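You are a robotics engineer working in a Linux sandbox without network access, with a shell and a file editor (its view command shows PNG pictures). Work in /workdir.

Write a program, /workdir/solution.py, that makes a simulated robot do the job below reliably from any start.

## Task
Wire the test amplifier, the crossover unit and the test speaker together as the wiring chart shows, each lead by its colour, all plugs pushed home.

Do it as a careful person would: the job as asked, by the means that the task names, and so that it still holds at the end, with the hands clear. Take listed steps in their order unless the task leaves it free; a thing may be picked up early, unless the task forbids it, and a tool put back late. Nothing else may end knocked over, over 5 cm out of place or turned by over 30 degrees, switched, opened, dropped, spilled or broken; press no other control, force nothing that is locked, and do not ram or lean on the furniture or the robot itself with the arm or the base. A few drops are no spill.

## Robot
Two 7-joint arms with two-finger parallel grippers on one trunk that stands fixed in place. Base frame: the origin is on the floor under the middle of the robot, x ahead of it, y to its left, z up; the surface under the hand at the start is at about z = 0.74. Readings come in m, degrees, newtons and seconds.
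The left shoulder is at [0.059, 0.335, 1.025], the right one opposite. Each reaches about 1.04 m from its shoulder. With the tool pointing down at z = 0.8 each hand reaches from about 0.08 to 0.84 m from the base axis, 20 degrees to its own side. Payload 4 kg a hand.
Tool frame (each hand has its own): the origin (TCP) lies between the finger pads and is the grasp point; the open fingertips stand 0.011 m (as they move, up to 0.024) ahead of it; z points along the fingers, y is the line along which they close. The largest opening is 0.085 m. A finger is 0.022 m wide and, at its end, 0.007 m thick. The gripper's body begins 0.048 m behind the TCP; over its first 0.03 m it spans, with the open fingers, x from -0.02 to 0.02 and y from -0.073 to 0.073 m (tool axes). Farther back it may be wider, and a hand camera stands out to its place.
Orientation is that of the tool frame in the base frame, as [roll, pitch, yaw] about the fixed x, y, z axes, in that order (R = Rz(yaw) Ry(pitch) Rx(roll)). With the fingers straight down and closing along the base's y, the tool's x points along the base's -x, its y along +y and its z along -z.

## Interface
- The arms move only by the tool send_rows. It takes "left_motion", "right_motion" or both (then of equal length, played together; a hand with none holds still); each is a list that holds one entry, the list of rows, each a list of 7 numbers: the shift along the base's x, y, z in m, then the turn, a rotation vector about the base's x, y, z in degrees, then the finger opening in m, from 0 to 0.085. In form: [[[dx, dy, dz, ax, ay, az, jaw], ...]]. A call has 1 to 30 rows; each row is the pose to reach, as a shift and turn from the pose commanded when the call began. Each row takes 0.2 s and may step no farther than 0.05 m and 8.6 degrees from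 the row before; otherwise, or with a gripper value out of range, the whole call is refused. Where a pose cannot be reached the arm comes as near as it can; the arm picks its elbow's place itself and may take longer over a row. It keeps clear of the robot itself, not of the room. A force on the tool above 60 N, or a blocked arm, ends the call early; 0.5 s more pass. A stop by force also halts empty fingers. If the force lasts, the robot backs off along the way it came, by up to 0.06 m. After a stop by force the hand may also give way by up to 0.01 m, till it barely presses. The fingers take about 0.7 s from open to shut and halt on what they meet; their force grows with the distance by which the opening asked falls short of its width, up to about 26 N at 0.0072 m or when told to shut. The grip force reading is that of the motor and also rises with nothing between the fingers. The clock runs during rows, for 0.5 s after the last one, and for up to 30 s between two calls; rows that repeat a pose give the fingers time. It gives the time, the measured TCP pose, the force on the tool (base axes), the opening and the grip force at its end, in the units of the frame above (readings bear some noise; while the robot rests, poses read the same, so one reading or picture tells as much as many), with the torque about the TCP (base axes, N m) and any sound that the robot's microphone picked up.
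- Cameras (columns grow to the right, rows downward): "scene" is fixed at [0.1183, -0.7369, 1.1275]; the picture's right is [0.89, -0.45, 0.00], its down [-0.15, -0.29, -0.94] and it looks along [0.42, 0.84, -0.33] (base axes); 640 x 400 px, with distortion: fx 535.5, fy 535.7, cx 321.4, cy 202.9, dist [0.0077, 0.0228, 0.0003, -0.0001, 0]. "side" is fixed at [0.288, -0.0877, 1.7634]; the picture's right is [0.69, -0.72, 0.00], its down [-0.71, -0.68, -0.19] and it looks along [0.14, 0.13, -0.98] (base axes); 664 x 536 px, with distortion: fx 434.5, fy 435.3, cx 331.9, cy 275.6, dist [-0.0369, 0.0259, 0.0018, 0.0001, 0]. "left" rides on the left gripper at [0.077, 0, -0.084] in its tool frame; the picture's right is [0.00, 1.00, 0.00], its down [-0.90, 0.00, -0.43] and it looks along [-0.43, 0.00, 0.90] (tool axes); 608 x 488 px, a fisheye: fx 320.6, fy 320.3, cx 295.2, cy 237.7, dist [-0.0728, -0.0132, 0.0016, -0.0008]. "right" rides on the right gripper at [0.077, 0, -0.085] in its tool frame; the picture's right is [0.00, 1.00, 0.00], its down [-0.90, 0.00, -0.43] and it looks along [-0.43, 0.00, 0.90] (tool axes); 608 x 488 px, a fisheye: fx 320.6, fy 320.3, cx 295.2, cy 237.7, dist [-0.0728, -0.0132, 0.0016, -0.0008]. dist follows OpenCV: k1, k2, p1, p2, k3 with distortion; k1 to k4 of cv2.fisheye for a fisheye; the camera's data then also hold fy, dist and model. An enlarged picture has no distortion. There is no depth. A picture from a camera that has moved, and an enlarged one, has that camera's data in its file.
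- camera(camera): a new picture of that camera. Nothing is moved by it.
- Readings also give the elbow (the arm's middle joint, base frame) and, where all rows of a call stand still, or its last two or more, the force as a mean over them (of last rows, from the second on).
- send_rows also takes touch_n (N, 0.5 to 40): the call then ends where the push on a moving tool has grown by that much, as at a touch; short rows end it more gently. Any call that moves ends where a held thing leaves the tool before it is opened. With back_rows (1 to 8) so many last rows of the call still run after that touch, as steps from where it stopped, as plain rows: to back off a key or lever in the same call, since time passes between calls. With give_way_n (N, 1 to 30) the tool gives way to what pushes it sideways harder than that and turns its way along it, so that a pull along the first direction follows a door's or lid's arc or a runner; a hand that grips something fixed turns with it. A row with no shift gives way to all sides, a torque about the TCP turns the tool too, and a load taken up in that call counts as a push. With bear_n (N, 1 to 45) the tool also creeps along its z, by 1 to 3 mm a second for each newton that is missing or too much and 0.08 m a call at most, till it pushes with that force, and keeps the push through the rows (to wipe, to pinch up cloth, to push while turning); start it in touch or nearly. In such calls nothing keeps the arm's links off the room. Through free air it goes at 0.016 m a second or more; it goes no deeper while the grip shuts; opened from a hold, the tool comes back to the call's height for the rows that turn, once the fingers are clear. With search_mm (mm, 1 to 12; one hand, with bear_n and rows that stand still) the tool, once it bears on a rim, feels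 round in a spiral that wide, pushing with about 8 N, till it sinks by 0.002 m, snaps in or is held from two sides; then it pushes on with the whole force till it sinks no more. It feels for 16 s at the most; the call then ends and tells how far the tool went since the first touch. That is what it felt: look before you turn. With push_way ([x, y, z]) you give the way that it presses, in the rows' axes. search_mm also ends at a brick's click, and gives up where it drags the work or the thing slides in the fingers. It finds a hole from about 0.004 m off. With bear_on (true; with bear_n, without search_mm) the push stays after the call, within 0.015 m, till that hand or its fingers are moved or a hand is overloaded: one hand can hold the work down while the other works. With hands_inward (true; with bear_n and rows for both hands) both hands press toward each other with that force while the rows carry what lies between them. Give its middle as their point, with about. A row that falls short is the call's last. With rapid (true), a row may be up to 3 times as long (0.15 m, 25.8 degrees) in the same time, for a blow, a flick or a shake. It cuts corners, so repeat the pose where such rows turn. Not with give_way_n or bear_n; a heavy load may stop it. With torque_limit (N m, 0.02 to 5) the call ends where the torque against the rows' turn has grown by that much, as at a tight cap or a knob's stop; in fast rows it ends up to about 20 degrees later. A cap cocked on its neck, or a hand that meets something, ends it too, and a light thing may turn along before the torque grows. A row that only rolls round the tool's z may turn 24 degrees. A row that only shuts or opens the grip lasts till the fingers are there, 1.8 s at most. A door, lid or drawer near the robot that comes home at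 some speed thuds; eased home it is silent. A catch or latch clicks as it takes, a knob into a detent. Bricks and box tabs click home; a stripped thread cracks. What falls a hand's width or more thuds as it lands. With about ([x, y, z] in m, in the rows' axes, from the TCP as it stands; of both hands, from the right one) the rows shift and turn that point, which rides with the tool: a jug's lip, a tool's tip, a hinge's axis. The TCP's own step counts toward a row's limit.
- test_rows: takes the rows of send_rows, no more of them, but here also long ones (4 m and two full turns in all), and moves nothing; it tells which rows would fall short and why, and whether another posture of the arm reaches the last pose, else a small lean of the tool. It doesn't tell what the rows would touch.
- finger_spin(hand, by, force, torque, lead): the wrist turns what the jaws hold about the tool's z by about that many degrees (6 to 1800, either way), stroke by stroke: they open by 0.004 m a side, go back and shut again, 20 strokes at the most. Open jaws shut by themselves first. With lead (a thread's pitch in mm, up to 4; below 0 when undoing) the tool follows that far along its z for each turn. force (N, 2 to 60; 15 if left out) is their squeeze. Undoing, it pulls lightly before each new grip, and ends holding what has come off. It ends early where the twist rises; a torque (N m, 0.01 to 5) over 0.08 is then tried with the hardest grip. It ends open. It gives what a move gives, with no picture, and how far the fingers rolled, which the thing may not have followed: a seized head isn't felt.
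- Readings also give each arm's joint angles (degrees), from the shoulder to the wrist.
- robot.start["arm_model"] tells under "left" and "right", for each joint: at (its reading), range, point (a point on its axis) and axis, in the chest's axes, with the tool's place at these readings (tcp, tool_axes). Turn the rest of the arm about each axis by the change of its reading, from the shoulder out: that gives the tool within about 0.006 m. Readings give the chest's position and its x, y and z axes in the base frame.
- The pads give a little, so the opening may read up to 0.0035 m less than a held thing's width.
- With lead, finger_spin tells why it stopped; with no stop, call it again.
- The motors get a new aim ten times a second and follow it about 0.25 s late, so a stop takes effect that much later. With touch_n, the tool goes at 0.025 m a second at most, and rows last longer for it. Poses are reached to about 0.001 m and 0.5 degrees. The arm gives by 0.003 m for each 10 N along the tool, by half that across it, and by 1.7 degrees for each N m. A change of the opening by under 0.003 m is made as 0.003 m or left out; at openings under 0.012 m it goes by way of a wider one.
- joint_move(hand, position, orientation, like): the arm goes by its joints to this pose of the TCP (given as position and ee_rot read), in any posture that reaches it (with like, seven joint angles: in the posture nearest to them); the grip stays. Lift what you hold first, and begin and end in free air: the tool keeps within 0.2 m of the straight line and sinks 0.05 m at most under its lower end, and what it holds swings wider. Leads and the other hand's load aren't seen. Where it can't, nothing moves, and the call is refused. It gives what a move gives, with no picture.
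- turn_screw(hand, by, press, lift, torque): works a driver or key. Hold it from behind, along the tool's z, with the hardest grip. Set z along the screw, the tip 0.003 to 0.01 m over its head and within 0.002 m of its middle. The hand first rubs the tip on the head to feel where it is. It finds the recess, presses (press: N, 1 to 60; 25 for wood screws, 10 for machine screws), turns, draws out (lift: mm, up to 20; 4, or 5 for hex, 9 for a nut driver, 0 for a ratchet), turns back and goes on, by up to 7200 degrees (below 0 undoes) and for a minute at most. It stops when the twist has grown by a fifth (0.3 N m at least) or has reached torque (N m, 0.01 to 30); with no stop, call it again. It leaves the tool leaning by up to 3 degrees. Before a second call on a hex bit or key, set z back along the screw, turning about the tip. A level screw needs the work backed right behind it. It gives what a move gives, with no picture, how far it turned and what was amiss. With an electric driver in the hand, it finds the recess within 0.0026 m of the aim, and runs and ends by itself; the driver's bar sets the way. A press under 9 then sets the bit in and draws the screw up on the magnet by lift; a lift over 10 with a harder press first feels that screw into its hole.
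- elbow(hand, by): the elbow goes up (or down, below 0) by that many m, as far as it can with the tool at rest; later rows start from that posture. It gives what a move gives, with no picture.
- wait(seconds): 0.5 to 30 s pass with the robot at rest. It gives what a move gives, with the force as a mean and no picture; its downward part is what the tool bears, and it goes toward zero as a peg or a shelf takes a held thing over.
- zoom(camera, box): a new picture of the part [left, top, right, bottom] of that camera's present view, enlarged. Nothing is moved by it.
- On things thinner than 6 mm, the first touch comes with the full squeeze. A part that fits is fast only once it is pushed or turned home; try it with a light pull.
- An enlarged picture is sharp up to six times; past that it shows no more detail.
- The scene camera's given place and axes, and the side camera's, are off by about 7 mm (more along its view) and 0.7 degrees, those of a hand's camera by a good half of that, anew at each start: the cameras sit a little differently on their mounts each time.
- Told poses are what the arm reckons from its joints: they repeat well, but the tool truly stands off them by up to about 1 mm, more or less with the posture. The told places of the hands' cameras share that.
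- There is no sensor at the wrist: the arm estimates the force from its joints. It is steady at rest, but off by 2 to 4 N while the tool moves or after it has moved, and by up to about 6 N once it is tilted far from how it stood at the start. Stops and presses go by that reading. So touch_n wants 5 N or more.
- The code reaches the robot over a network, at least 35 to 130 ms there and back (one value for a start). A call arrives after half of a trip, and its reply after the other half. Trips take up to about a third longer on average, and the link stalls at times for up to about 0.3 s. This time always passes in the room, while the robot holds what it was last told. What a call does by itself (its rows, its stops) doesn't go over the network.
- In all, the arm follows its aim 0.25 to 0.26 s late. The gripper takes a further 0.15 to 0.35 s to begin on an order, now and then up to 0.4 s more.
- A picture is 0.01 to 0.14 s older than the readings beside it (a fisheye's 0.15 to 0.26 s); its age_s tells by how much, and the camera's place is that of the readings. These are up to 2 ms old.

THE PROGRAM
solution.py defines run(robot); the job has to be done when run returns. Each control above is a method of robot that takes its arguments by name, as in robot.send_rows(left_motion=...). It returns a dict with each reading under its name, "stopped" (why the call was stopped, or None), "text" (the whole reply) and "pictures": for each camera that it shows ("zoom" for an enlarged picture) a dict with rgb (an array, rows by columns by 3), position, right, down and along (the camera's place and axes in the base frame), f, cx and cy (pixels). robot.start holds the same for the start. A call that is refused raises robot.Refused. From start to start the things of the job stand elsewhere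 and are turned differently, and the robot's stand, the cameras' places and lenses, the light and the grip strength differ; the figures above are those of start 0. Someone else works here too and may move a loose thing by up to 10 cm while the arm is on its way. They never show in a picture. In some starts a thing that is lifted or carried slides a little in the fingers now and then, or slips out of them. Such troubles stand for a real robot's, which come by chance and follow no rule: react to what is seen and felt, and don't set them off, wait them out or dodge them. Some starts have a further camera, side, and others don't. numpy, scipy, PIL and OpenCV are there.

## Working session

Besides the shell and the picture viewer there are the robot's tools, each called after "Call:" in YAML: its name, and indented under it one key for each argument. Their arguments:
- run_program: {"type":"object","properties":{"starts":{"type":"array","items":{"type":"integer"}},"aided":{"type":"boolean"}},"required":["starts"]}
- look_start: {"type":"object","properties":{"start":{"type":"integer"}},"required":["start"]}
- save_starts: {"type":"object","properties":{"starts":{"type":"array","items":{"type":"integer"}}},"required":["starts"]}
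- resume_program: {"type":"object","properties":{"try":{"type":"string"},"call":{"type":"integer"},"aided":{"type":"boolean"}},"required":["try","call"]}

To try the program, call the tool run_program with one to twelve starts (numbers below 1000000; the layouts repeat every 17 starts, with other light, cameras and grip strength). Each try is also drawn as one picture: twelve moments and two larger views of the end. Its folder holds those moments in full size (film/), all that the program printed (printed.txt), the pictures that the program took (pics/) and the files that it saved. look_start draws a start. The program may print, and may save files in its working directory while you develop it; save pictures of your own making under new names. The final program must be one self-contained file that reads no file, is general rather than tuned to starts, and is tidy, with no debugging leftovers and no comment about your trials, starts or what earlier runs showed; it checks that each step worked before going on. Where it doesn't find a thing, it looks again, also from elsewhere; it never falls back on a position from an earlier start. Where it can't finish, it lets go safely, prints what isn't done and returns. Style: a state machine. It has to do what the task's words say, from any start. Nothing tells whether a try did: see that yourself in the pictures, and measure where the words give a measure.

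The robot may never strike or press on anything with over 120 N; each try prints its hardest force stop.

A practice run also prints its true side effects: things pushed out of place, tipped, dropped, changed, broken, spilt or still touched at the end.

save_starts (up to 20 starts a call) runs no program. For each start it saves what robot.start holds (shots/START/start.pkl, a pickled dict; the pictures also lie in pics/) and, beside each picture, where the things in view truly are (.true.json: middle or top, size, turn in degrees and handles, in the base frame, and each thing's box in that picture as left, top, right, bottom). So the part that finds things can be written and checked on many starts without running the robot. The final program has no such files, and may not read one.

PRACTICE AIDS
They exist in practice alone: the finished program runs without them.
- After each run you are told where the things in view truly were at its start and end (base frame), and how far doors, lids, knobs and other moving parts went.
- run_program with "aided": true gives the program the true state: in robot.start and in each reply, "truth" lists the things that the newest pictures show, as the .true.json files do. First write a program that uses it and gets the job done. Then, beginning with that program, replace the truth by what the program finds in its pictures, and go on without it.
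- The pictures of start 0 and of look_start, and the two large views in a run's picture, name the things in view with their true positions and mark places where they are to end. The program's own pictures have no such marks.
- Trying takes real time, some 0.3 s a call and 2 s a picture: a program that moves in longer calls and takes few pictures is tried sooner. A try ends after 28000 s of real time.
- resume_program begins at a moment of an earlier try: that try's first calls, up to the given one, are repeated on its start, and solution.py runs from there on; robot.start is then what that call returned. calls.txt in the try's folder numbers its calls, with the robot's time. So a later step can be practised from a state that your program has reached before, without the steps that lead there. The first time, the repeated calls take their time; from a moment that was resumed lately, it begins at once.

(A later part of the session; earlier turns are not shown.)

```bash
cd /workdir && cat src/p4_hand.py src/p5_plan.py
```

```text
# ---------------------------------------------------------------------------------------------------
# The hands
# ---------------------------------------------------------------------------------------------------

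TILT = 15.0             # keeps the knuckles off the panels
LOOK_DOWN = -15.0       # the tilt at which the camera sees straight down past the fingers
FINGER_TIP = 0.0243     # ahead of the tool point, with the fingers nearly shut
OPEN_FINGER_TIP = 0.011
FINGER_WIDTH, FINGER_THICKNESS = 0.022, 0.0075
OPEN = 0.085
WRIST = 0.3095          # behind the tool point
POSTURE = [-10.0, 22.0, -35.0, 82.0, 14.0, 81.0, 155.0]     # elbow up, and the wrist free to turn outward


@dataclass(frozen=True, eq=False)
class Pose:
    position: np.ndarray
    tilt: float
    yaw: float
    opening: float = OPEN

    @property
    def axes(self):
        return tool_axes(self.tilt, self.yaw)

    def shifted(self, by):
        return replace(self, position=self.position + by)

    def towards(self, other, share):
        return Pose(self.position + share * (other.position - self.position), self.tilt + share * (other.tilt - self.tilt),
                    self.yaw + share * (other.yaw - self.yaw), other.opening)

    def blocks(self):
        """The gripper and its camera as convex blocks."""
        tip = FINGER_TIP + (OPEN_FINGER_TIP - FINGER_TIP) * (self.opening / OPEN) ** 3
        gap = max(self.opening / 2, PLUG_RADIUS)
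        blocks = [block((-0.02, 0.02), (-0.04, 0.04), (-0.048, -0.08)),
                  block((-0.04, 0.04), (-0.045, 0.045), (-0.075, -0.14))]
        for flip in np.array([[1, -1, 1], [1, 1, 1]]):
            blocks += [flip * block((-0.011, 0.011), (gap, gap + FINGER_THICKNESS), (tip - 0.038, tip)),
                       flip * np.vstack([block((-0.008, 0.008), (gap, gap + 0.013), (tip - 0.008,)),
                                         block((-0.0135, 0.0135), (gap, gap + 0.016), (tip - 0.038,))]),
                       flip * np.vstack([block((-0.0135, 0.0135), (gap, gap + 0.016), (tip - 0.036,)),
                                         block((-0.0195, 0.0195), (gap, gap + 0.036), (tip - 0.05,)),
                                         block((-0.0195, 0.0195), (0.0, 0.064 + 0.2 * gap), (-0.062, -0.085))])]
        blocks.append(block((0.058, 0.104), (-0.02, 0.02), (-0.074, -0.12)))
        return [self.position + corners @ self.axes.T for corners in blocks]


class Hand:
    """One arm: its last readings, the pose that it was told to take (aim) and its camera."""

    def __init__(self, robot, side):
        self.robot, self.side, self.outward = robot, side, 1 if side == "left" else -1
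        self.aim = Pose(np.zeros(3), 0.0, 0.0)
        self.read(robot.start)
        self.take_measured_aim()
        self.lens = robot.start["pictures"][side]
        self.mount = np.zeros(6)
        told = View(self.lens)
        self.camera_place, self.camera_axes = self.axes.T @ (told.origin - self.position), self.axes.T @ told.axes
        self.shoulder = np.add(robot.start["chest position"], robot.start["arm_model"][side]["point"][1])

    def read(self, reply):
        self.position = np.array(reply[self.side + "_position"], float)
        self.axes = Rotation.from_euler("xyz", reply[self.side + "_ee_rot"], degrees=True).as_matrix()
        self.force = np.array(reply[self.side + "_contact_force"], float)
        self.width = reply[self.side + "_gripper_width"]
        self.sounds = " ".join(re.findall(r"heard:(.*)", reply.get("text", "")))

    def take_measured_aim(self):
        yaw = self.aim.yaw + wrap(yaw_of(self.axes[:, 1]) - 90 - self.aim.yaw)
        tilt = np.degrees(np.arctan2(self.axes[:, 2] @ heading(yaw), -self.axes[2, 2]))
        self.aim, self.aim_axes = Pose(self.position, tilt, yaw, self.aim.opening), self.axes

    def off_aim(self):
        angle = np.degrees(Rotation.from_matrix(self.axes @ self.aim_axes.T).magnitude())
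        give = np.linalg.norm(self.force) * np.array([0.0006, 0.2])
        return np.linalg.norm(self.position - self.aim.position) > 0.003 + give[0] or angle > 2 + give[1]

    def rest_pose(self, outward=0.3):
        return Pose(np.array([0.44, self.outward * outward, 1.02]), 0.0, 0.0)

    def take_posture(self, pose):
        """Go there by the joints, so that the arm can turn the hand the way that `strain` expects."""
        orientation = Rotation.from_matrix(pose.axes).as_euler("xyz", degrees=True)
        try:
            self.read(self.robot.joint_move(hand=self.side, position=pose.position.tolist(),
                                            orientation=orientation.tolist(), like=POSTURE))
        except self.robot.Refused as refusal:
            print(f"The {self.side} arm keeps its posture: {refusal}")
        self.aim = replace(self.aim, yaw=0.0)
        self.take_measured_aim()

    def strain(self, pose):
        """How far a pose lies outside the arm's easy range; zero inside it."""
        arm = pose.position - WRIST * pose.axes[:, 2] - self.shoulder
        length, least_yaw = np.linalg.norm(arm), 0.6 * self.outward * yaw_of(arm) - 30
        return 10 * max(0.0, length - 0.705, 0.27 - length) + max(0.0, least_yaw - self.outward * pose.yaw) / 100

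    def facing(self, yaw):
        """The same heading, as the wrist gets there most easily."""
        return self.outward * wrap(self.outward * yaw - 40) + self.outward * 40

    def can_follow(self, *path):
        rows = self.rows(self.poses_along(path, step=0.3, turn_step=45))
        text = self.robot.test_rows(**{self.side + "_motion": [rows]})["text"]
        if "fall short" in text: dbg("  unreachable", self.side, path[0].position.round(3), round(path[0].yaw), text)  # dev
        return "fall short" not in text

    def poses_along(self, path, step, turn_step=5.5):
        poses, last = [], self.aim
        for pose in path:
            count = int(np.ceil(max(np.linalg.norm(pose.position - last.position) / step,
                                    np.hypot(pose.tilt - last.tilt, pose.yaw - last.yaw) / turn_step, 1)))
            poses += [last.towards(pose, (k + 1) / count) for k in range(count)]
            last = pose
        return poses

    def rows(self, poses):
        """The poses as rows; a lean that the hand has taken on is undone over the first of them."""
        lean = Rotation.from_matrix(self.aim.axes.T @ self.aim_axes).as_rotvec(degrees=True)
        rows = []
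        for k, pose in enumerate(poses):
            axes = pose.axes @ turn(lean * max(0.0, 1 - 2.5 * (k + 1) / (np.linalg.norm(lean) + 1e-9)))
            rotation = Rotation.from_matrix(axes @ self.aim_axes.T).as_rotvec(degrees=True)
            rows.append([float(v) for v in (*(pose.position - self.aim.position), *rotation, pose.opening)])
        return rows

    def go(self, *path, **options):
        return drive({self: path}, **options)

    def look(self):
        return View(self.robot.camera(camera=self.side)["pictures"][self.side], self.mount)

    def zoom(self, points):
        """An enlarged picture that holds these points."""
        right, down, along = (self.axes @ self.camera_axes).T
        now = {"position": self.position + self.axes @ self.camera_place, "right": right, "down": down, "along": along}
        pixels = View({**self.lens, **now}, self.mount).project(points)
        size = np.array(self.lens["rgb"].shape[1::-1])
        side = int(np.clip(np.ptp(pixels, axis=0).max(), size[0] / 6, size.min() - 2))
        corner = np.clip((pixels.min(0) + pixels.max(0) - side) / 2, 0, size - 1 - side).astype(int)
        reply = self.robot.zoom(camera=self.side, box=[int(v) for v in (*corner, *(corner + side))])
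        return View(reply["pictures"]["zoom"], self.mount)

    def pose_with_camera_at(self, place, tilt, yaw=0.0):
        return Pose(place - tool_axes(tilt, yaw) @ self.camera_place, tilt, yaw)

    def pose_looking_from(self, place, tilt=LOOK_DOWN):
        """The pose with the camera there, as near to that tilt as the arm allows."""
        return min((self.pose_with_camera_at(place, tilt + more) for more in (0, 5, 10, 15)), key=self.strain)


def drive(paths, step=0.04, hold=0, pressing=False, **options):
    """Move the hands along their paths of poses together; True if they got to the end.

    Unless a hand is `pressing` on something, it has to arrive where it was sent.
    """
    poses = {hand: hand.poses_along(path, step) for hand, path in paths.items()}
    length = max(map(len, poses.values())) + hold
    poses = {hand: own + own[-1:] * (length - len(own)) for hand, own in poses.items()}
    robot = next(iter(paths)).robot
    for first in range(0, length, 30):
        rows = {hand: hand.rows(own[first:first + 30]) for hand, own in poses.items()}
        reply = robot.send_rows(**{hand.side + "_motion": [own] for hand, own in rows.items()}, **options)
        for hand, own in poses.items():
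            hand.aim, hand.aim_axes = own[first:first + 30][-1], turn(rows[hand][-1][3:6]) @ hand.aim_axes
            hand.read(reply)
            dbg("   go", hand.side, hand.aim.position.round(4), round(hand.aim.tilt, 1), round(hand.aim.yaw, 1), hand.aim.opening, "err", ((hand.position - hand.aim.position) * 1e3).round(1), "F", hand.force, "w", hand.width, "t", reply["t"], reply["stopped"] or "", hand.sounds)  # dev
        astray = [hand for hand in paths if reply["stopped"]
                  or (first + 30 >= length and not pressing and hand.off_aim())]
        for hand in astray:
            hand.take_measured_aim()
        if astray:
            return False
    return True


def drive_both(poses):
    """Take the hands to these poses; where they get in each other's way, one after the other."""
    if not drive({hand: [pose] for hand, pose in poses.items()}, hold=2):
        for hand in sorted(poses, key=lambda h: h.outward * (h.position[1] - poses[h].position[1])):
            hand.go(poses[hand], hold=2)


# ---------------------------------------------------------------------------------------------------
# Planning
# ---------------------------------------------------------------------------------------------------

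COLOUR_OF = {socket: colour for colour, sockets in CHART.items() for socket in sockets}
GRIP_DEPTH = 0.0205     # of the plug's axis ahead of the tool point

LOW, HIGH = 0.0004, 0.0048      # of the fingertips over the bench; a high grip passes over cords that lie there

# Where along a plug to grip it, and how wide to open the fingers for that; each with its cost.
GRIP_OFFSETS = {-0.002: 0.0, -0.006: 0.4, 0.001: 0.6, -0.009: 1.0}
OPENINGS = {0.030: 0.0, 0.024: 0.3, 0.020: 1.0}
CORD_PINCH = 0.0022     # the opening that holds a cord lightly; a hard squeeze makes it cling to the pads


class Rig:
    """The three units and the plugs that are seated in them."""

    def __init__(self):
        self.units, self.seated = {}, set()

    def unit(self, socket):
        return self.units[socket[0]]

    def place(self, socket):
        return self.unit(socket).socket(socket[1])

    def plug_at_home(self, socket):
        box = self.unit(socket)
        plug = level_plug(COLOUR_OF[socket], self.place(socket) + (PIN_DEPTH - PLUG_TIP) * box.inward, box.yaw)
        return replace(plug, pin_shows=False)

    def open_sockets(self, colour):
        """From left to right."""
        return sorted((s for s in CHART[colour] if s not in self.seated), key=lambda s: -self.place(s)[1])

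    def seated_plugs(self, colour=None):
        return [self.plug_at_home(socket) for socket in self.seated if colour in (None, COLOUR_OF[socket])]

    def middle(self):
        return np.mean([box.middle for box in self.units.values()], axis=0)

    def front(self):
        return min(box.corners()[:, 0].min() for box in self.units.values())

    def blocks(self):
        return [box.corners() for box in self.units.values()] + [b for plug in self.seated_plugs() for b in plug.blocks()]

    def clearance(self, points):
        gaps = [box.distance(points).min() for box in self.units.values()]
        axes = [plug.centre + s * plug.along for plug in self.seated_plugs() for s in np.linspace(-0.03, 0.012, 8)]
        if axes:
            gaps.append(cKDTree(axes).query(points, distance_upper_bound=0.05)[0].min() - PLUG_RADIUS)
        return min(gaps)

    def hand_clearance(self, pose):
        """The least room round the hand as it comes down to this pose."""
        points = np.vstack([skin(corners) for corners in pose.blocks()])
        return min(self.clearance(points + height * UP) for height in (0.0, 0.015, 0.03))

    def room_to_grip(self, pose):
        """Whether the fingers can come down there and shut without meeting a unit or a seated plug."""
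        return all(self.hand_clearance(replace(pose, opening=opening)) > 0.002 for opening in (pose.opening, 0.0))


def cord_between(a, b):
    """Roughly where a lead runs with its plugs placed like this."""
    t = np.linspace(0, 1, 60)[:, None]
    for handle in np.arange(0.02, 0.3, 0.01):
        curve = ((1 - t) ** 3 * a.tail + 3 * t * (1 - t) ** 2 * (a.tail - handle * a.along)
                 + 3 * t ** 2 * (1 - t) * (b.tail - handle * b.along) + t ** 3 * b.tail)
        if np.linalg.norm(np.diff(curve, axis=0), axis=1).sum() > CORD_LENGTH:
            break
    return np.vstack([a.centre, curve, b.centre])


@dataclass(eq=False)
class LoosePlug:
    """A plug on the bench, its half of the cord, and the colours that lie on that."""
    plug: Plug
    cord: np.ndarray
    under: set


def order_costs(rig, leads):
    """For each pair of loose leads, how much it hinders the second if the first is wired before it.

    A wired lead's cord or plugs may come to lie over the other's plugs; and on its way it drags along a lead that
    lies on it.
    """
    costs = {}
    for first, second in itertools.permutations(leads, 2):
        wired = cord_between(*(rig.plug_at_home(socket) for socket in CHART[first]))
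        gaps = np.array([np.linalg.norm((wired - loose.plug.centre)[:, :2], axis=1) for loose in leads[second]])
        covers = np.exp(-(gaps / 0.03) ** 2)
        costs[first, second] = 0.08 * (covers.max(1).sum() + covers[:, [1, -2]].sum())
        cords = [np.vstack([loose.cord for loose in leads[colour]]) for colour in (first, second)]
        if cKDTree(cords[0]).query(cords[1])[0].min() < 0.006:
            on_top = (any(first in loose.under for loose in leads[second])
                      and not any(second in loose.under for loose in leads[first]))
            way = abs(wired[:, 1].mean() - cords[0][:, 1].mean())
            costs[first, second] += (1 if on_top else 4) * (way + 0.03)
            dbg("  touching", first, second, on_top, round(way, 3))  # dev
    return costs


def rank_moves(rig, found):
    """(cost, plug, socket, the lead's other plug if that is loose) for every loose plug.

    A lead that is begun is finished first; the others come in the order that hinders least. Of a lead's two
    plugs, the one whose way leads away from the other goes first: the cords are stiff, and in a narrow loop one
    plug would shove the other against the panels.
    """
    leads = {colour: loose for colour, loose in found.items() if len(loose) == 2}
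    costs = order_costs(rig, leads)
    orders = {order: sum(costs[pair] for pair in itertools.combinations(order, 2))
              for order in itertools.permutations(leads)}
    dbg("  order", min(orders, key=orders.get), round(min(orders.values()), 3))  # dev
    moves = []
    for colour, loose in found.items():
        sockets, plugs = rig.open_sockets(colour), sorted((one.plug for one in loose), key=lambda p: -p.centre[1])
        if colour in leads:
            waiting = min(cost for order, cost in orders.items() if order[0] == colour) - min(orders.values())
            away = [side * (rig.place(socket)[1] - plug.centre[1] - 0.2 * twin.along[1])
                    for side, socket, plug, twin in zip((1, -1), sockets, plugs, plugs[::-1])]
            moves += [(waiting + min(3 * (max(away) - a), 0.6), plug, socket, twin)
                      for a, plug, socket, twin in zip(away, plugs, sockets, plugs[::-1])]
        elif plugs:
            socket = min(sockets, key=lambda s: abs(rig.place(s)[1] - plugs[0].centre[1]))
            moves.append((-0.2 if len(sockets) == 1 else 0.7, plugs[0], socket, None))
    return moves


@dataclass(frozen=True)
class Hold:
    """A way of gripping a plug to push it home."""
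    offset: float           # along the plug
    opening: float
    aside: float = 0.0
    floor: float = LOW

    def pose(self, plug, hand):
        tilt = (TILT if self.floor == LOW else TILT - 5) + pitch_of(plug.along)
        lowest = FINGER_TIP * np.cos(np.radians(tilt)) + FINGER_WIDTH / 2 * abs(np.sin(np.radians(tilt)))
        position = plug.points([self.offset, self.aside, 0]) - GRIP_DEPTH * tool_axes(tilt, plug.yaw)[:, 2]
        position[2] = max(position[2], BENCH_Z + lowest + self.floor)
        return Pose(position, tilt, hand.facing(plug.yaw), self.opening)


@dataclass(frozen=True, eq=False)
class Tow:
    """Where to take hold of a lead, how far to shut the fingers, and the path that draws its plug into the open."""
    start: Pose
    shut_to: float
    path: list


class Surroundings:
    """What lies on the bench round a plug and its cord."""

    def __init__(self, bench, plug, rig, other_plugs):
        self.bench, self.plug, self.rig = bench, plug, rig
        self.cord = bench.follow_cord(plug)
        cells = bench.grid[..., :2]
        along, across = np.moveaxis((cells - plug.centre[:2]) @ turn([0, 0, plug.yaw])[:2, :2], -1, 0)
        own = self.outline(plug, 0.002) | (cKDTree(self.cord[:, :2]).query(cells, distance_upper_bound=0.01)[0] < 0.0052)
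        layers = {colour: layer > (0.9 if colour == "black" else 0.5) for colour, layer in bench.colours.items()}
        taken = (bench.gold > 0.6) & ~own
        for colour, layer in layers.items():
            taken |= layer & ~(own & (colour in (plug.colour, "black", "yellow")))
        solid = cv2.morphologyEx(taken.astype(np.uint8), cv2.MORPH_OPEN, (ring_kernel(0, 0.005, bench.cell, 5) > 0).astype(np.uint8)) > 0
        for other in other_plugs:
            solid |= self.outline(other, 0.0)
        self.things, self.solids = cells[taken | solid], cells[solid]
        foreign = np.any([layer for colour, layer in layers.items() if colour != plug.colour], axis=0)
        over = self.outline(plug, -0.002) & (along < PLUG_FRONT - 0.002) & foreign & (bench.colours[plug.colour] < 0.4)
        flanks = [along[layers[plug.colour] & ~own & ~solid & (np.abs(along) < 0.025) & (np.abs(side * across - 0.0105) < 0.0015)]
                  for side in (1, -1)]
        self.crossings = along[over] if over.sum() > 8 else np.zeros(0)
        if min(map(len, flanks)) > 5:
            self.crossings = np.append(self.crossings, np.linspace(flanks[0].mean(), flanks[1].mean(), 30))
        if len(self.crossings): dbg("  crossings", len(self.crossings), self.crossings.min().round(3), self.crossings.max().round(3))  # dev

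    def outline(self, plug, margin):
        """The map's cells that a plug takes up."""
        along, across = np.moveaxis((self.bench.grid - plug.centre)[..., :2] @ turn([0, 0, plug.yaw])[:2, :2], -1, 0)
        stations = [PLUG_TAIL, PLUG_REAR - 0.003, PLUG_REAR, PLUG_FRONT + margin, PLUG_FRONT + margin + 0.001, PLUG_TIP + margin]
        radii = np.array([0.0035, 0.005, PLUG_RADIUS, PLUG_RADIUS, 0.0025, 0.0025]) + margin
        return np.abs(across) < np.interp(along, stations, radii, left=0, right=0)

    @staticmethod
    def area(cells, centre, yaw, rear, front, half_width):
        """Square millimetres of these cells in a rectangle."""
        along, across = ((cells - centre[:2]) @ turn([0, 0, yaw])[:2, :2]).T
        return int(np.sum((along > rear) & (along < front) & (np.abs(across) < half_width)))

    def crowding(self, offset, centre, yaw, opening, floor):
        """Infinite where the fingers would come down on a plug; 10 or more where on a cord, or round one as well."""
        in_the_way = self.things if floor == LOW else self.solids
        under_fingers = centre, yaw, -0.009, 0.010, opening / 2 + 0.005
        if self.area(self.solids, *under_fingers) > 6:
            return np.inf
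        cost = (self.area(in_the_way, centre, yaw, -0.014, 0.015, opening / 2 + 0.0105) / 20
                + self.area(in_the_way, centre, yaw, -0.025, 0.015, opening / 2 + 0.017) / 200)
        if self.area(in_the_way, *under_fingers) > 6 or np.sum(np.abs(self.crossings - offset) < 0.012) > 3:
            cost += 10
        if floor == HIGH:
            between = self.area(self.things, centre, yaw, -0.014, 0.012, opening / 2 + 0.001)
            cost += (1.5 + between / (4 if len(self.crossings) else 30)
                     + self.area(self.things, centre, yaw, -0.014, 0.012, opening / 2 + 0.008) / 100)
        return cost

    def pin_covered(self):
        return self.area(self.things, self.plug.centre, self.plug.yaw, PLUG_FRONT - 0.003, PLUG_TIP + 0.003, 0.009) > 15

    def best_hold(self, hand):
        plug = self.plug
        holds = [(cost + extra + 200 * abs(aside) + self.crowding(offset, plug.points([offset, aside, 0]), plug.yaw, opening, floor),
                  Hold(offset, opening, aside, floor))
                 for offset, cost in GRIP_OFFSETS.items() for opening, extra in OPENINGS.items() for floor in (LOW, HIGH)
                 for aside in (0.0, opening / 2 - 0.009, 0.009 - opening / 2)]
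        for cost, hold in sorted(holds, key=lambda h: h[0]):
            if cost < 7 and self.rig.room_to_grip(hold.pose(plug, hand)):
                dbg("  hold", hold, round(cost, 2))  # dev
                return hold
        return None

    def tows(self, hand, tried):
        """Ways to draw the plug out, by itself or by its cord; the best first, and unlike the tows already `tried`."""
        plug, bench, cord = self.plug, self.bench, self.cord
        on_cord = bench.at(bench.colours[plug.colour], cord[None])[0] > 0.4
        places = [(plug.centre + s * plug.along, plug.along, s) for s in (-0.002, -0.01, 0.007, -0.018, 0.016, -0.025)]
        places += [(bench.view.on_plane(bench.view.project(cord[k]), (BENCH_Z + CORD_RADIUS) * UP, UP),
                    unit(cord[k - 2] - cord[k + 2]), PLUG_TAIL - 0.005 * k)
                   for k in range(3, 22) if on_cord[k - 2:k + 3].sum() > 3]
        grips = []
        for place, ahead, s in places:
            on_plug = s > PLUG_TAIL - 0.005
            again = sum(np.linalg.norm((place - tow.start.position)[:2]) < 0.012 for tow in tried)
            for opening, floor, askew, flip in itertools.product(OPENINGS, (LOW, HIGH) if on_plug else (LOW,),
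                                                                 (0,) if s > -0.02 else (0, -25, 25), (0, 180)):
                start = Pose(np.append(place[:2], BENCH_Z + FINGER_TIP + floor), 0.0,
                             hand.facing(yaw_of(ahead) + askew + flip), opening)
                cost = (OPENINGS[opening] + 40 * abs(s) + (not on_plug) + abs(askew) / 20 + abs(start.yaw) / 200 + 4 * again
                        + self.crowding(s, place, yaw_of(ahead) + askew, opening, floor))
                if cost < np.inf and hand.strain(start) < 0.2:
                    grips.append((cost, start, heading(yaw_of(ahead)), s, 0.0 if on_plug else CORD_PINCH))
        for cost, start, ahead, s, shut_to in sorted(grips, key=lambda g: g[0]):
            path = self.rig.room_to_grip(start) and self.tow_path(hand, replace(start, opening=shut_to), ahead, s, tried)
            if path:
                dbg("  tow", round(cost, 2), round(s, 3), start.position.round(3), round(start.yaw), start.opening, "to", path[-1].position.round(3), round(path[-1].yaw))  # dev
                yield Tow(start, shut_to, path)

    def tow_path(self, hand, start, ahead, offset, tried):
        """Slide the lead, then swing it about a point farther back on its cord; so it springs back least."""
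        plug, rig, pivot, paths = self.plug, self.rig, start.position - 0.1 * ahead, []
        slides = [length * ahead for length in (0.0, -0.035, -0.06, -0.09, 0.035, 0.06)]
        slides += [length * heading(180) for length in (0.05, 0.08, 0.11)]
        for slide, swing in itertools.product(slides, range(-60, 61, 12)):
            def moved(point, share=1.0):
                return pivot + turn([0, 0, share * swing]) @ (point + share * slide - pivot)

            slid, end = start.position + slide, moved(start.position)
            path = [replace(start, position=slid), replace(start, position=end, yaw=start.yaw + swing)]
            distance = np.linalg.norm(end - start.position)
            taut = any(np.linalg.norm(end - twin.tail) > CORD_LENGTH + offset - 0.04 for twin in rig.seated_plugs(plug.colour))
            if distance > 0.028 and not taut and hand.strain(path[-1]) < 0.2:
                cost = (600 * distance + self.area(self.solids, slid, yaw_of(end - slid), 0.0, np.linalg.norm(end - slid), 0.025)
                        + 150 * sum(np.linalg.norm(end - tow.path[-1].position) < 0.03 for tow in tried)
                        + np.mean([self.cramp(moved(plug.centre, share), plug.yaw + share * swing) for share in (0.7, 1.0)]))
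                paths.append((cost, path))
        return next((path for _, path in sorted(paths, key=lambda p: p[0])[:15]
                     if min(map(rig.hand_clearance, path)) > 0.002), None)

    def cramp(self, centre, yaw):
        """How hard the plug would be to pick up if it lay there."""
        before = self.rig.front() - centre[0]
        return (self.area(self.things, centre, yaw, -0.025, 0.035, 0.02) + self.area(self.solids, centre, yaw, -0.035, 0.045, 0.032)
                + 2 * max(0.0, abs(wrap(yaw)) - 50) + 8000 * max(0.0, 0.085 - before) + 3000 * max(0.0, before - 0.22))
```

```bash
cd /workdir && cat src/p6_job.py
```

```text
# ---------------------------------------------------------------------------------------------------
# The job
# ---------------------------------------------------------------------------------------------------

CARRY_Z = SOCKET_Z + 0.03       # of a plug's axis: over the seated plugs
CLEAR_Z = 0.89                  # of the tool point: over the units
STANDOFF = 0.022                # from pin to panel, where one picture shows both the pin and the hole
OPEN_SPAN = 0.14                # between a lead's plugs, so that one can go forward without the other
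SNAG_FORCE = 9.0                # newtons; a harder pull on a cord would move a unit
MOST_SETBACKS = 12              # for one socket

# Where the hands look for the units: ahead, outward, height, tilt.
SEARCH_POSES = [(0.46, 0.20, 0.93, 25), (0.42, 0.28, 0.97, 20), (0.52, 0.15, 0.95, 22), (0.38, 0.18, 0.95, 25)]
# Where the cameras look for plugs: before the panels, outward from their middle.
OVERVIEWS = [(0.11, 0.17), (0.20, 0.15), (0.08, 0.28), (0.22, 0.30)]


class Job:
    """The state machine: each state does one step, checks it, and returns the next state."""

    def __init__(self, robot):
        self.hands = [Hand(robot, "left"), Hand(robot, "right")]
        self.rig = Rig()
        self.setbacks = dict.fromkeys(COLOUR_OF, 0)
        self.doubtful_looks = 0
        self.looks, self.loose, self.phantoms, self.bad_grips, self.bad_hands, self.tows = [], [], [], [], [], []
        self.snapped, self.reseated = set(), []
        self.hand = self.socket = self.plug = self.twin = None
        self.around = self.hold = None
        self.held = self.hole = self.sight_line = None

    def run(self):
        state = self.get_ready
        while state:
            dbg("STATE", state.__name__, self.socket)  # dev
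            state = state()

    def setback(self, what, state):
        self.setbacks[self.socket] += 1
        print(f"{COLOUR_OF[self.socket].capitalize()} lead, {' '.join(self.socket)}: {what}.")
        dbg("  SETBACK", what)  # dev
        return state

    def wanted(self):
        return [s for s in COLOUR_OF if s not in self.rig.seated and self.setbacks[s] < MOST_SETBACKS]

    # -- finding things ---------------------------------------------------------------------------

    def get_ready(self):
        for hand in self.hands:
            hand.take_posture(hand.rest_pose())
        return self.survey

    def survey(self):
        """Find the three units by their rows of sockets."""
        for ahead, outward, height, tilt in SEARCH_POSES:
            self.looks = self.look_for_rings({hand: Pose(np.array([ahead, hand.outward * outward, height]), tilt, 0.0)
                                              for hand in self.hands})
            self.rig.units = match_units(np.vstack([view.on_plane(rings, SOCKET_Z * UP, UP) for _, view, rings in self.looks]))
            if len(self.rig.units) == len(PANELS):
                return self.calibrate
        print("The units were not found.")
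        return self.finish

    def calibrate(self):
        """See the sockets from more sides, to learn how the cameras sit on the hands."""
        middle, box = self.rig.middle(), self.rig.units["crossover"]
        for distance, tilt, yaw in ((0.22, 25, 30), (0.26, 6, 0)):
            poses = {}
            for hand in self.hands:
                way = box.yaw - hand.outward * yaw
                place = middle + hand.outward * 0.17 * box.left - distance * heading(way, tilt - 70)
                poses[hand] = hand.pose_with_camera_at(place, tilt, way)
            self.looks += self.look_for_rings(poses)
        for tolerance in (0.022, 0.008):
            sightings = [(hand, view.picture, label_rings(View(view.picture, hand.mount), rings, self.rig.units, tolerance))
                         for hand, view, rings in self.looks]
            self.rig.units = adjust(self.rig.units, sightings, self.hands)
        return self.choose

    def relocate(self):
        """A unit is not where it was: find it again by its empty sockets and its seated plugs."""
        box = self.rig.unit(self.socket)
        homes = {label: self.rig.plug_at_home((box.name, label)) for label in PANELS[box.name][2]}
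        for before, aside in ((0.15, 0.0), (0.22, 0.06), (0.12, -0.06)):
            self.take_turn(list(homes.values()), box.middle + [-before, aside, 0.25], 10.0)
            view = self.hand.look()
            rings = view.on_plane(find_rings(view), SOCKET_Z * UP, UP)
            level = BenchMap(view, box.middle, (0.15, 0.25), self.hand.aim.blocks()[:-1], seated=True)
            marks = {label: np.vstack([rings] + [plug.points([PLUG_TIP - PIN_DEPTH, 0, 0]) for plug in level.plugs(home.colour)
                                                 if abs(wrap(plug.yaw - box.yaw)) < 25 and (box.name, label) in self.rig.seated])
                     for label, home in homes.items()}
            found = relocated(box, marks)
            dbg("  relocate", box, found, {k: len(v) for k, v in marks.items()})  # dev
            if found:
                self.rig.units[box.name] = replace(found, middle=np.append(found.middle[:2], box.middle[2]))
                break
        return self.choose

    def look_for_rings(self, poses):
        drive_both(poses)
        views = {hand: hand.look() for hand in poses}
        return [(hand, view, find_rings(view)) for hand, view in views.items()]

    def hiding(self):
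        return self.rig.blocks() + [corners for hand in self.hands for corners in hand.aim.blocks()[:-1]]

    def choose(self):
        """Look over the bench and pick the next plug."""
        wanted = self.wanted()
        if not wanted:
            return self.verify
        before, outward = OVERVIEWS[self.doubtful_looks % len(OVERVIEWS)]
        places = {hand: self.rig.middle() + [-before, hand.outward * outward, 0.27] for hand in self.hands}
        drive_both({hand: hand.pose_looking_from(place) for hand, place in places.items()})
        maps = [BenchMap(hand.look(), place, (0.22, 0.33), self.hiding()) for hand, place in places.items()]
        found = {colour: self.find_loose(maps, colour) for colour in CHART if self.rig.open_sockets(colour)}
        self.loose = [one.plug for loose in found.values() for one in loose]
        moves = [(cost + 0.15 * max(0, self.setbacks[socket] - 2) + 3 * max(0.0, 0.8 - plug.quality), plug, socket, twin)
                 for cost, plug, socket, twin in rank_moves(self.rig, found) if socket in wanted]
        for cost, plug, socket, _ in moves: dbg("  move", round(cost, 3), plug.colour, plug.centre.round(3), round(plug.yaw), round(plug.quality, 2), socket)  # dev
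        if moves:
            _, self.plug, self.socket, self.twin = min(moves, key=lambda move: move[0])
            if self.plug.quality > 0.75 - 0.1 * self.doubtful_looks:
                return self.inspect
        self.doubtful_looks += 1
        if self.doubtful_looks % len(OVERVIEWS):
            return self.choose
        for self.socket in wanted:
            self.setbacks[self.socket] += 2
            self.setback("the plug is not found", None)
        return self.verify

    def find_loose(self, maps, colour):
        """The best seen plugs of a colour, as many as it has open sockets."""
        seen_in = {replace(plug, quality=plug.quality - 0.15 * sum(overlap(plug, p) for p in self.phantoms)): bench
                   for bench in maps for plug in bench.plugs(colour)}
        cords = {plug: seen_in[plug].follow_cord(plug) for plug in distinct(seen_in)[:len(self.rig.open_sockets(colour))]}
        return [LoosePlug(plug, cord, seen_in[plug].lying_on(cord, colour)) for plug, cord in cords.items()]

    def take_turn(self, plugs, place, tilt=LOOK_DOWN):
        """Choose the hand for these plugs and look down from `place` with it; the other one goes out of its way."""
        def effort(hand):
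            return (sum(hand.strain(Hold(0.0, 0.0).pose(plug, hand)) - 0.1 * hand.outward * plug.centre[1] for plug in plugs)
                    + 0.1 * self.bad_hands.count(hand))

        self.hand, idle = sorted(self.hands, key=effort)
        outward = max(0.3, 0.35 + max(idle.outward * plug.centre[1] for plug in plugs))
        drive_both({self.hand: self.hand.pose_looking_from(place, tilt), idle: idle.rest_pose(outward)})

    def inspect(self):
        """Look at the plug from straight above and see where the fingers can go."""
        plug, home = self.plug, self.rig.plug_at_home(self.socket)
        self.take_turn([plug, home], plug.centre - 0.01 * plug.along + 0.25 * UP)
        hand, middle = self.hand, plug.centre - 0.045 * plug.along
        view = hand.zoom(middle + block((-0.11, 0.11), (-0.11, 0.11), (0,)))
        bench = BenchMap(view, middle, (0.14, 0.14), self.hiding())
        sight = Sight(view, plug.colour)
        guesses = [plug] + [p for p in bench.plug_guesses(plug.colour) if np.linalg.norm(p.centre - plug.centre) < 0.02]
        seen = max((fit_plug(sight, guess, [0.003, 0.003, 0.001, 6, 1, 1]) for guess in guesses), key=lambda p: p.quality)
        dbg("  top", hand.side, seen.centre.round(4), round(seen.yaw, 1), round(pitch_of(seen.along), 1), round(seen.quality, 2))  # dev
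        hidden = self.rig.clearance(plug.centre[None] + (SOCKET_Z - BENCH_Z - PLUG_RADIUS) * UP) < 0.025
        if seen.quality < 0.45 and not hidden:
            self.phantoms.append(plug)
            return self.setback("the plug is not where it was seen", self.choose)
        self.plug = seen if seen.quality > 0.45 else plug
        others = [other for other in self.loose if other is not plug and not overlap(other, self.plug)]
        self.around = Surroundings(bench, self.plug, self.rig, others)
        dev_map(self.around)  # dev
        self.hold = self.around.best_hold(hand)
        if self.hold and seen.quality > 0.6 and all(np.linalg.norm((seen.centre - p)[:2]) > 0.004 for p in self.bad_grips):
            if hand.can_follow(*self.way_down(self.hold.pose(seen, hand)), self.hold.pose(home, hand)):
                return self.grasp
            self.bad_hands.append(hand)
        for tow in itertools.islice(self.around.tows(hand, self.tows), 4):
            if hand.can_follow(*self.way_down(tow.start), *tow.path):
                self.tows.append(tow)
                return self.setback("the plug has to be drawn into the open", self.draw_out)
        self.bad_hands.append(hand)
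        return self.setback("there is no room for the fingers", self.choose)

    # -- handling a plug --------------------------------------------------------------------------

    @staticmethod
    def way_down(pose):
        hover = pose.shifted(0.04 * UP)
        return hover.shifted(max(0.0, CLEAR_Z - hover.position[2]) * UP), hover, pose

    def go_over(self, pose):
        return self.hand.go(*self.way_down(pose)[:2], hold=2)

    def go_down(self, pose):
        """True unless the fingers meet something on the way that is higher than a cord on the bench."""
        hand = self.hand
        hand.go(pose.shifted(0.025 * UP))
        hand.go(pose, step=0.005, touch_n=7)
        highest = max(pose.position[2], BENCH_Z + FINGER_TIP + HIGH) + 0.002
        return np.linalg.norm((hand.position - pose.position)[:2]) < 0.002 and hand.position[2] < highest

    def draw_out(self):
        """Take the lead where there is room and draw its plug into the open."""
        hand, tow = self.hand, self.tows[-1]
        if not self.go_over(tow.start) or not self.go_down(tow.start):
            return self.withdraw
        hand.go(replace(hand.aim, opening=tow.shut_to), pressing=True)
        if hand.width < (0.0065 if tow.shut_to else 0.0165):
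            lift = 0.004 * UP
            path = [pose.shifted(lift) for pose in (hand.aim, *tow.path)]
            if not hand.go(*path, step=0.01, touch_n=7):
                hand.go(hand.aim.towards(path[0], 0.2), step=0.01)
            hand.go(hand.aim.shifted(-lift), step=0.005, touch_n=7)
        return self.withdraw

    def grasp(self):
        """Check the plug's place from just above it, go down round it and shut the fingers."""
        hand = self.hand
        if not self.go_over(self.hold.pose(self.plug, self.hand)):
            self.bad_hands.append(hand)
            return self.setback("the hand did not get over the plug", self.withdraw)
        sight = Sight(hand.zoom(self.plug.points(block((-0.035, 0.045), (-0.02, 0.02), (0,)))), self.plug.colour)
        guess = level_plug(self.plug.colour, [*self.plug.centre[:2], BENCH_Z + PLUG_RADIUS], self.plug.yaw)
        flat = fit_plug(sight, guess, [0.002, 0.002, 0.0002, 3, 0.5, 15])
        propped = best_fit(sight, guess, [0.001, 0.001, 0.004, 2, 6, 15],
                           [[0, 0, height, 0, pitch, 0] for height in (0.002, 0.005) for pitch in (-7, 0, 7)])
        for plug in (flat, propped): dbg("  hover", ((guess.axes.T @ (plug.centre - guess.centre)) * 1e3).round(1), round(plug.yaw - guess.yaw, 1), round(pitch_of(plug.along), 1), round(plug.roll), round(plug.quality, 2))  # dev
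        raised = propped.centre[2] > guess.centre[2] + 0.001 and propped.quality > flat.quality + 0.03
        self.plug = plug = propped if raised else flat
        if plug.quality < 0.35:
            return self.setback("the plug has moved", self.withdraw)
        if self.close_on_plug():
            self.reseated = [socket for socket in self.reseated if socket != self.socket]
            return self.carry
        self.bad_grips.append(plug.centre)
        return self.withdraw

    def close_on_plug(self):
        """Go down and grip; self.held is then the plug in the tool's frame."""
        hand = self.hand
        if not self.go_down(self.hold.pose(self.plug, self.hand)):
            return self.setback("the fingers met something", False)
        hand.go(replace(hand.aim, opening=0.0), pressing=True)
        if not self.gripping():
            return self.setback("the fingers did not close on the plug", False)
        held = self.plug.relative_to(hand.position, hand.axes)
        along, left = unit(held.along * [1, 0, 1]), np.array([0.0, 1.0, 0.0])
        self.held = replace(held, centre=held.centre * [1, 0, 1], axes=np.array([along, left, np.cross(along, left)]).T)
        return True

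    def gripping(self):
        return 0.0105 < self.hand.width < 0.0165

    def pose_for(self, tip, yaw):
        """The hand's pose that puts the held plug's tip there, level and pointing that way."""
        aim = self.hand.aim
        along = aim.axes @ self.held.along
        tilt, yaw = float(np.clip(aim.tilt - pitch_of(along), 7, 30)), yaw + wrap(aim.yaw - yaw_of(along))
        return Pose(tip - tool_axes(tilt, yaw) @ self.held.tip, tilt, yaw, 0.0)

    def held_tip(self):
        return self.hand.position + self.hand.axes @ self.held.tip

    def put_down(self):
        """Lay the held plug down again about where it lay before or, if its cord holds it back, on the way there."""
        hand = self.hand
        tip = np.array([min(self.plug.tip[0], self.rig.front() - 0.06), self.plug.tip[1], BENCH_Z + PLUG_RADIUS])
        pose = self.pose_for(tip, np.clip(self.plug.yaw, -40, 40))
        back = min(0.0, self.rig.front() - 0.07 - self.held_tip()[0])
        raised = hand.aim.shifted(np.array([back, 0.0, max(0.0, CARRY_Z - self.held_tip()[2])]))
        hand.go(raised, step=0.02, touch_n=SNAG_FORCE)
        if not hand.go(pose.shifted((CARRY_Z - tip[2]) * UP), step=0.02, touch_n=5):
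            hand.go(hand.aim.towards(raised, 0.3), step=0.02)
        hand.go(hand.aim.shifted((tip[2] + 0.001 - self.held_tip()[2]) * UP), step=0.005, touch_n=6)
        return self.withdraw

    def put_down_and_relocate(self):
        self.put_down()
        self.let_go()
        return self.relocate

    def let_go(self):
        """Open the fingers a little and go straight up; give way to a cord that has caught on a finger."""
        hand = self.hand
        hand.go(replace(hand.aim, opening=max(hand.aim.opening, 0.024)), pressing=True)
        for _ in range(5):
            clear = hand.aim.shifted(0.03 * UP - 0.03 * np.tan(np.radians(hand.aim.tilt) / 2) * heading(hand.aim.yaw))
            if hand.go(clear, clear.shifted(max(0.0, CLEAR_Z - clear.position[2]) * UP), step=0.02, touch_n=7):
                break
            eased = hand.aim.shifted(0.02 * unit(hand.force * [1, 1, 0] + 1e-6))
            if self.rig.hand_clearance(eased) > 0.002:
                hand.go(eased, step=0.01, touch_n=SNAG_FORCE)
        self.held = None

    def withdraw(self):
        self.let_go()
        return self.choose

    def carry(self):
        """Lift the plug over the others and bring it before its socket."""
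        hand, box, place = self.hand, self.rig.unit(self.socket), self.rig.place(self.socket)
        start = hand.aim.shifted(0.002 * UP)
        slid_out = start.shifted(-0.035 * heading(self.plug.yaw))
        if self.around.pin_covered() and self.rig.hand_clearance(slid_out) > 0.002:
            start = slid_out
        tip = start.position + start.axes @ self.held.tip
        back = np.array([min(0.0, self.rig.front() - 0.04 - tip[0]), 0.0, 0.0])
        path = [start, start.shifted(back + 0.01 * UP), start.shifted(back + (CARRY_Z - tip[2]) * UP)]
        gate = place - 0.045 * box.inward + (CARRY_Z - SOCKET_Z) * UP
        if self.twin:
            side = np.sign(self.plug.centre[1] - self.twin.centre[1])
            wide = side * max(side * gate[1], side * self.twin.centre[1] + OPEN_SPAN)
            path += [self.pose_for(np.array([x, wide, CARRY_Z]), box.yaw)
                     for x in (tip[0] + back[0], min(gate[0], self.rig.front() - 0.04))]
        path += [self.pose_for(gate, box.yaw), self.pose_for(place - STANDOFF * box.inward, box.yaw)]
        arrived = hand.go(*path, step=0.02, hold=2, touch_n=SNAG_FORCE)
        if not self.gripping():
            return self.setback("the plug slipped out of the fingers", self.withdraw)
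        if not arrived:
            self.bad_hands.append(hand)
            return self.setback("the hand did not get to the socket", self.put_down)
        return self.take_aim

    def take_aim(self):
        """Measure the plug in the fingers and the hole in one picture, and square the plug up to the panel."""
        hand, box, place = self.hand, self.rig.unit(self.socket), self.rig.place(self.socket)
        for _ in range(4):
            expected = self.held.carried(hand.position, hand.axes)
            view = hand.zoom(np.vstack([expected.tail - 0.01 * UP, place + 0.014 * UP]))
            plug = self.measure_held(Sight(view, expected.colour), expected)
            if plug is None:
                return self.setback("the plug is not seen in the fingers", self.put_down)
            self.held = plug.relative_to(hand.position, hand.axes)
            hole, contrast = hole_centre(view, place, box.left, 0.005)
            dbg("  hole", ((hole - place) * 1e3).round(2), round(contrast, 2))  # dev
            pose = self.pose_for(place - STANDOFF * box.inward, box.yaw)
            if abs(pitch_of(pose.axes @ self.held.along)) > 5:
                return self.setback("the plug has turned in the fingers", self.put_down)
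            if abs(pose.tilt - hand.aim.tilt) < 3 and np.linalg.norm(pose.position - hand.aim.position) < 0.005:
                if contrast < 0.25:
                    return self.setback("the hole is not seen", self.put_down_and_relocate)
                self.sight_line = (hole - view.origin) / ((hole - view.origin) @ box.inward)
                self.hole = hole + 0.5 * (place[2] - hole[2]) / self.sight_line[2] * self.sight_line
                return self.enter
            hand.go(pose, step=0.01, hold=2)
            if not self.gripping():
                return self.setback("the plug slipped out of the fingers", self.withdraw)
        return self.setback("the plug does not keep still in the fingers", self.put_down)

    def measure_held(self, sight, expected):
        plug = fit_plug(sight, expected, [0.0015, 0.001, 0.0006, 2, 1, 10])
        dbg("  held", (expected.axes.T @ (plug.centre - expected.centre) * 1e3).round(2), round(plug.yaw - expected.yaw, 1), round(pitch_of(plug.along), 1), round(plug.roll), round(plug.quality, 2))  # dev
        if plug.quality < 0.7:
            slid = best_fit(sight, expected, [0.006, 0.001, 0.002, 2, 12, 10],
                            [[along, 0, 0, 0, pitch, 0] for along in np.arange(-0.009, 0.01, 0.003) for pitch in (0, -12, 12, -25, 25)])
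            dbg("  slid", (expected.axes.T @ (slid.centre - expected.centre) * 1e3).round(2), round(slid.yaw - expected.yaw, 1), round(pitch_of(slid.along), 1), round(slid.roll), round(slid.quality, 2))  # dev
            if slid.quality > plug.quality + 0.08:
                plug = slid
        return plug if plug.quality > 0.35 else None

    def depth(self):
        """Of the held plug's tip behind the panel."""
        return (self.held_tip() - self.hole) @ self.rig.unit(self.socket).inward

    def line_up(self):
        """Bring the pin just before the hole, making up for what the arm falls short by."""
        hand, box = self.hand, self.rig.unit(self.socket)
        tip = self.hole - 0.003 * box.inward
        hand.go(self.pose_for(tip, box.yaw), step=0.006, hold=1)
        for _ in range(2):
            miss = tip - self.held_tip()
            miss -= (miss @ box.inward) * box.inward
            dbg("  miss", (miss * 1e3).round(2))  # dev
            if np.linalg.norm(miss) < 0.0006:
                break
            hand.go(hand.aim.shifted(0.5 * miss), hold=1)

    def enter(self):
        """Put the pin into the hole. Where it lands on the rim, the touch tells how far off the panel really is."""
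        hand, box = self.hand, self.rig.unit(self.socket)
        for attempt in range(4):
            self.line_up()
            if attempt < 2:
                hand.go(hand.aim.shifted(0.012 * box.inward), step=0.002, hold=1, pressing=True)
            else:
                hand.go(hand.aim, hold=4, pressing=True, bear_n=10, search_mm=3 * (attempt - 1), push_way=box.inward.tolist())
                hand.go(self.pose_for(self.held_tip() + 0.004 * box.inward, box.yaw), step=0.002, hold=1, pressing=True)
            dbg("  depth", round(self.depth() * 1e3, 2))  # dev
            if not self.gripping():
                return self.setback("the plug slipped out of the fingers", self.release)
            if self.depth() > 0.004:
                return self.push
            self.hole = self.hole + self.sight_line * np.clip(self.depth(), -0.004, 0.003)
        hand.go(self.pose_for(self.hole - STANDOFF * box.inward, box.yaw), step=0.006, hold=2)
        return self.setback("the pin did not go in", self.put_down if self.setbacks[self.socket] % 2 else self.take_aim)

    def push(self):
        """Push until the plug snaps home."""
        hand, box = self.hand, self.rig.unit(self.socket)
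        snapped = "snap" in hand.sounds
        for beyond in (0.008, 0.013, 0.018):
            if snapped or hand.force @ box.inward < -28 or not self.gripping():
                break
            advance = PIN_DEPTH + beyond - self.depth() - (hand.aim.position - hand.position) @ box.inward
            relief = 0.0001 * (hand.force - (hand.force @ box.inward) * box.inward)
            hand.go(hand.aim.shifted(advance * box.inward + relief), step=0.003, hold=1, pressing=True)
            snapped = "snap" in hand.sounds
            dbg("  depth", round(self.depth() * 1e3, 2))  # dev
        hand.go(replace(hand.aim, position=hand.position - 0.0003 * box.inward), step=0.006, pressing=True)
        dbg("  final", snapped, round(self.depth() * 1e3, 2), ((self.held_tip() - self.hole) * 1e3).round(2), ((self.held_tip() - self.rig.place(self.socket)) * 1e3).round(2))  # dev
        if not snapped:
            return self.setback("no snap was heard", self.release)
        self.rig.seated.add(self.socket)
        self.snapped.add(self.socket)
        self.doubtful_looks, self.phantoms, self.bad_grips, self.bad_hands, self.tows = 0, [], [], [], []
        return self.withdraw

    def release(self):
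        """Let go of a plug that may or may not be in its socket, and go and see."""
        self.rig.seated.add(self.socket)
        self.snapped.discard(self.socket)
        self.let_go()
        return self.verify

    # -- checking ---------------------------------------------------------------------------------

    def verify(self):
        """Look at every seated plug: it has to be there, and right up against the panel."""
        for name, box in self.rig.units.items():
            homes = {s: self.rig.plug_at_home(s) for s in COLOUR_OF if s[0] == name and s in self.rig.seated}
            if not homes:
                continue
            middle = np.mean([home.centre for home in homes.values()], axis=0)
            self.take_turn(list(homes.values()), middle + [-0.07, 0, 0.22], -3.0)
            view = self.hand.zoom(np.vstack([home.points(block((-0.05, 0.03), (-0.02, 0.02), (0,))) for home in homes.values()]))
            plugs = {socket: best_fit(Sight(view, home.colour), home, [0.006, 0.001, 0.001, 2, 2, 1],
                                      [[-out, 0, 0, 0, 0, 0] for out in (0.0, 0.004, 0.008, 0.012)])
                     for socket, home in homes.items()}
            outs = {socket: (homes[socket].centre - plug.centre) @ box.inward for socket, plug in plugs.items() if plug.quality > 0.4}
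            deepest = np.clip(min(outs.values(), default=0.0), -0.003, 0.001)
            for self.socket, self.plug in plugs.items():
                seen, reseats = self.socket in outs, self.reseated.count(self.socket)
                dbg("  verify", self.socket, round((outs.get(self.socket, 0.099) - deepest) * 1e3, 1), round(self.plug.quality, 2), round(deepest * 1e3, 1))  # dev
                pushed_home = self.socket in self.snapped or reseats > 0
                if seen and pushed_home and outs[self.socket] - deepest < 0.0022 + 0.0006 * min(reseats, 3):
                    continue
                empty = not seen and hole_centre(view, self.rig.place(self.socket), box.left, 0.002)[1] > 0.3
                if empty or self.setbacks[self.socket] >= MOST_SETBACKS:
                    self.rig.seated.remove(self.socket)
                    self.setback("the plug is not in the socket", None)
                elif seen:
                    return self.setback("the plug needs another push", self.reseat)
                else:
                    return self.setback("neither the plug nor the socket is seen", self.relocate)
        return self.choose if self.wanted() else self.finish

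    def reseat(self):
        """Grip a plug that may be only part way in, to push it home."""
        self.hold, self.hole = Hold(-0.005, 0.026), self.rig.place(self.socket)
        if self.go_over(self.hold.pose(self.plug, self.hand)) and self.close_on_plug():
            self.reseated.append(self.socket)
            return self.push
        return self.release

    def finish(self):
        """Raise both hands clear of the work and tell what is left."""
        drive_both({hand: hand.rest_pose() for hand in self.hands})
        for socket, colour in COLOUR_OF.items():
            if socket not in self.rig.seated:
                print(f"Not done: the {colour} plug is not home in {' '.join(socket)}.")
        if len(self.rig.seated) == len(COLOUR_OF):
            print("All ten plugs are home.")
        return None


def run(robot):
    Job(robot).run()
def dev_map(a, n=[0]):  # dev
    b = a.bench; im = b.view.sample(b.view.rgb, b.grid)[..., ::-1].copy(); im[~b.seen] //= 2  # dev
    k = np.round((a.things - b.corner) / b.cell).astype(int); im2 = im.copy(); im2[k[:, 1], k[:, 0]] = (255, 0, 255); k = np.round((a.solids - b.corner) / b.cell).astype(int); im2[k[:, 1], k[:, 0]] = (128, 0, 128)  # dev
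    for p in np.round((np.vstack([a.cord, a.plug.tip, a.plug.centre])[:, :2] - b.corner) / b.cell).astype(int): cv2.circle(im2, (int(p[0]), int(p[1])), 1, (255, 255, 255), -1)  # dev
    n[0] += 1; cv2.imwrite("map%02d.png" % n[0], np.hstack([np.rot90(im[::-1]), np.rot90(im2[::-1])])); dbg("  map", n[0])  # dev
```

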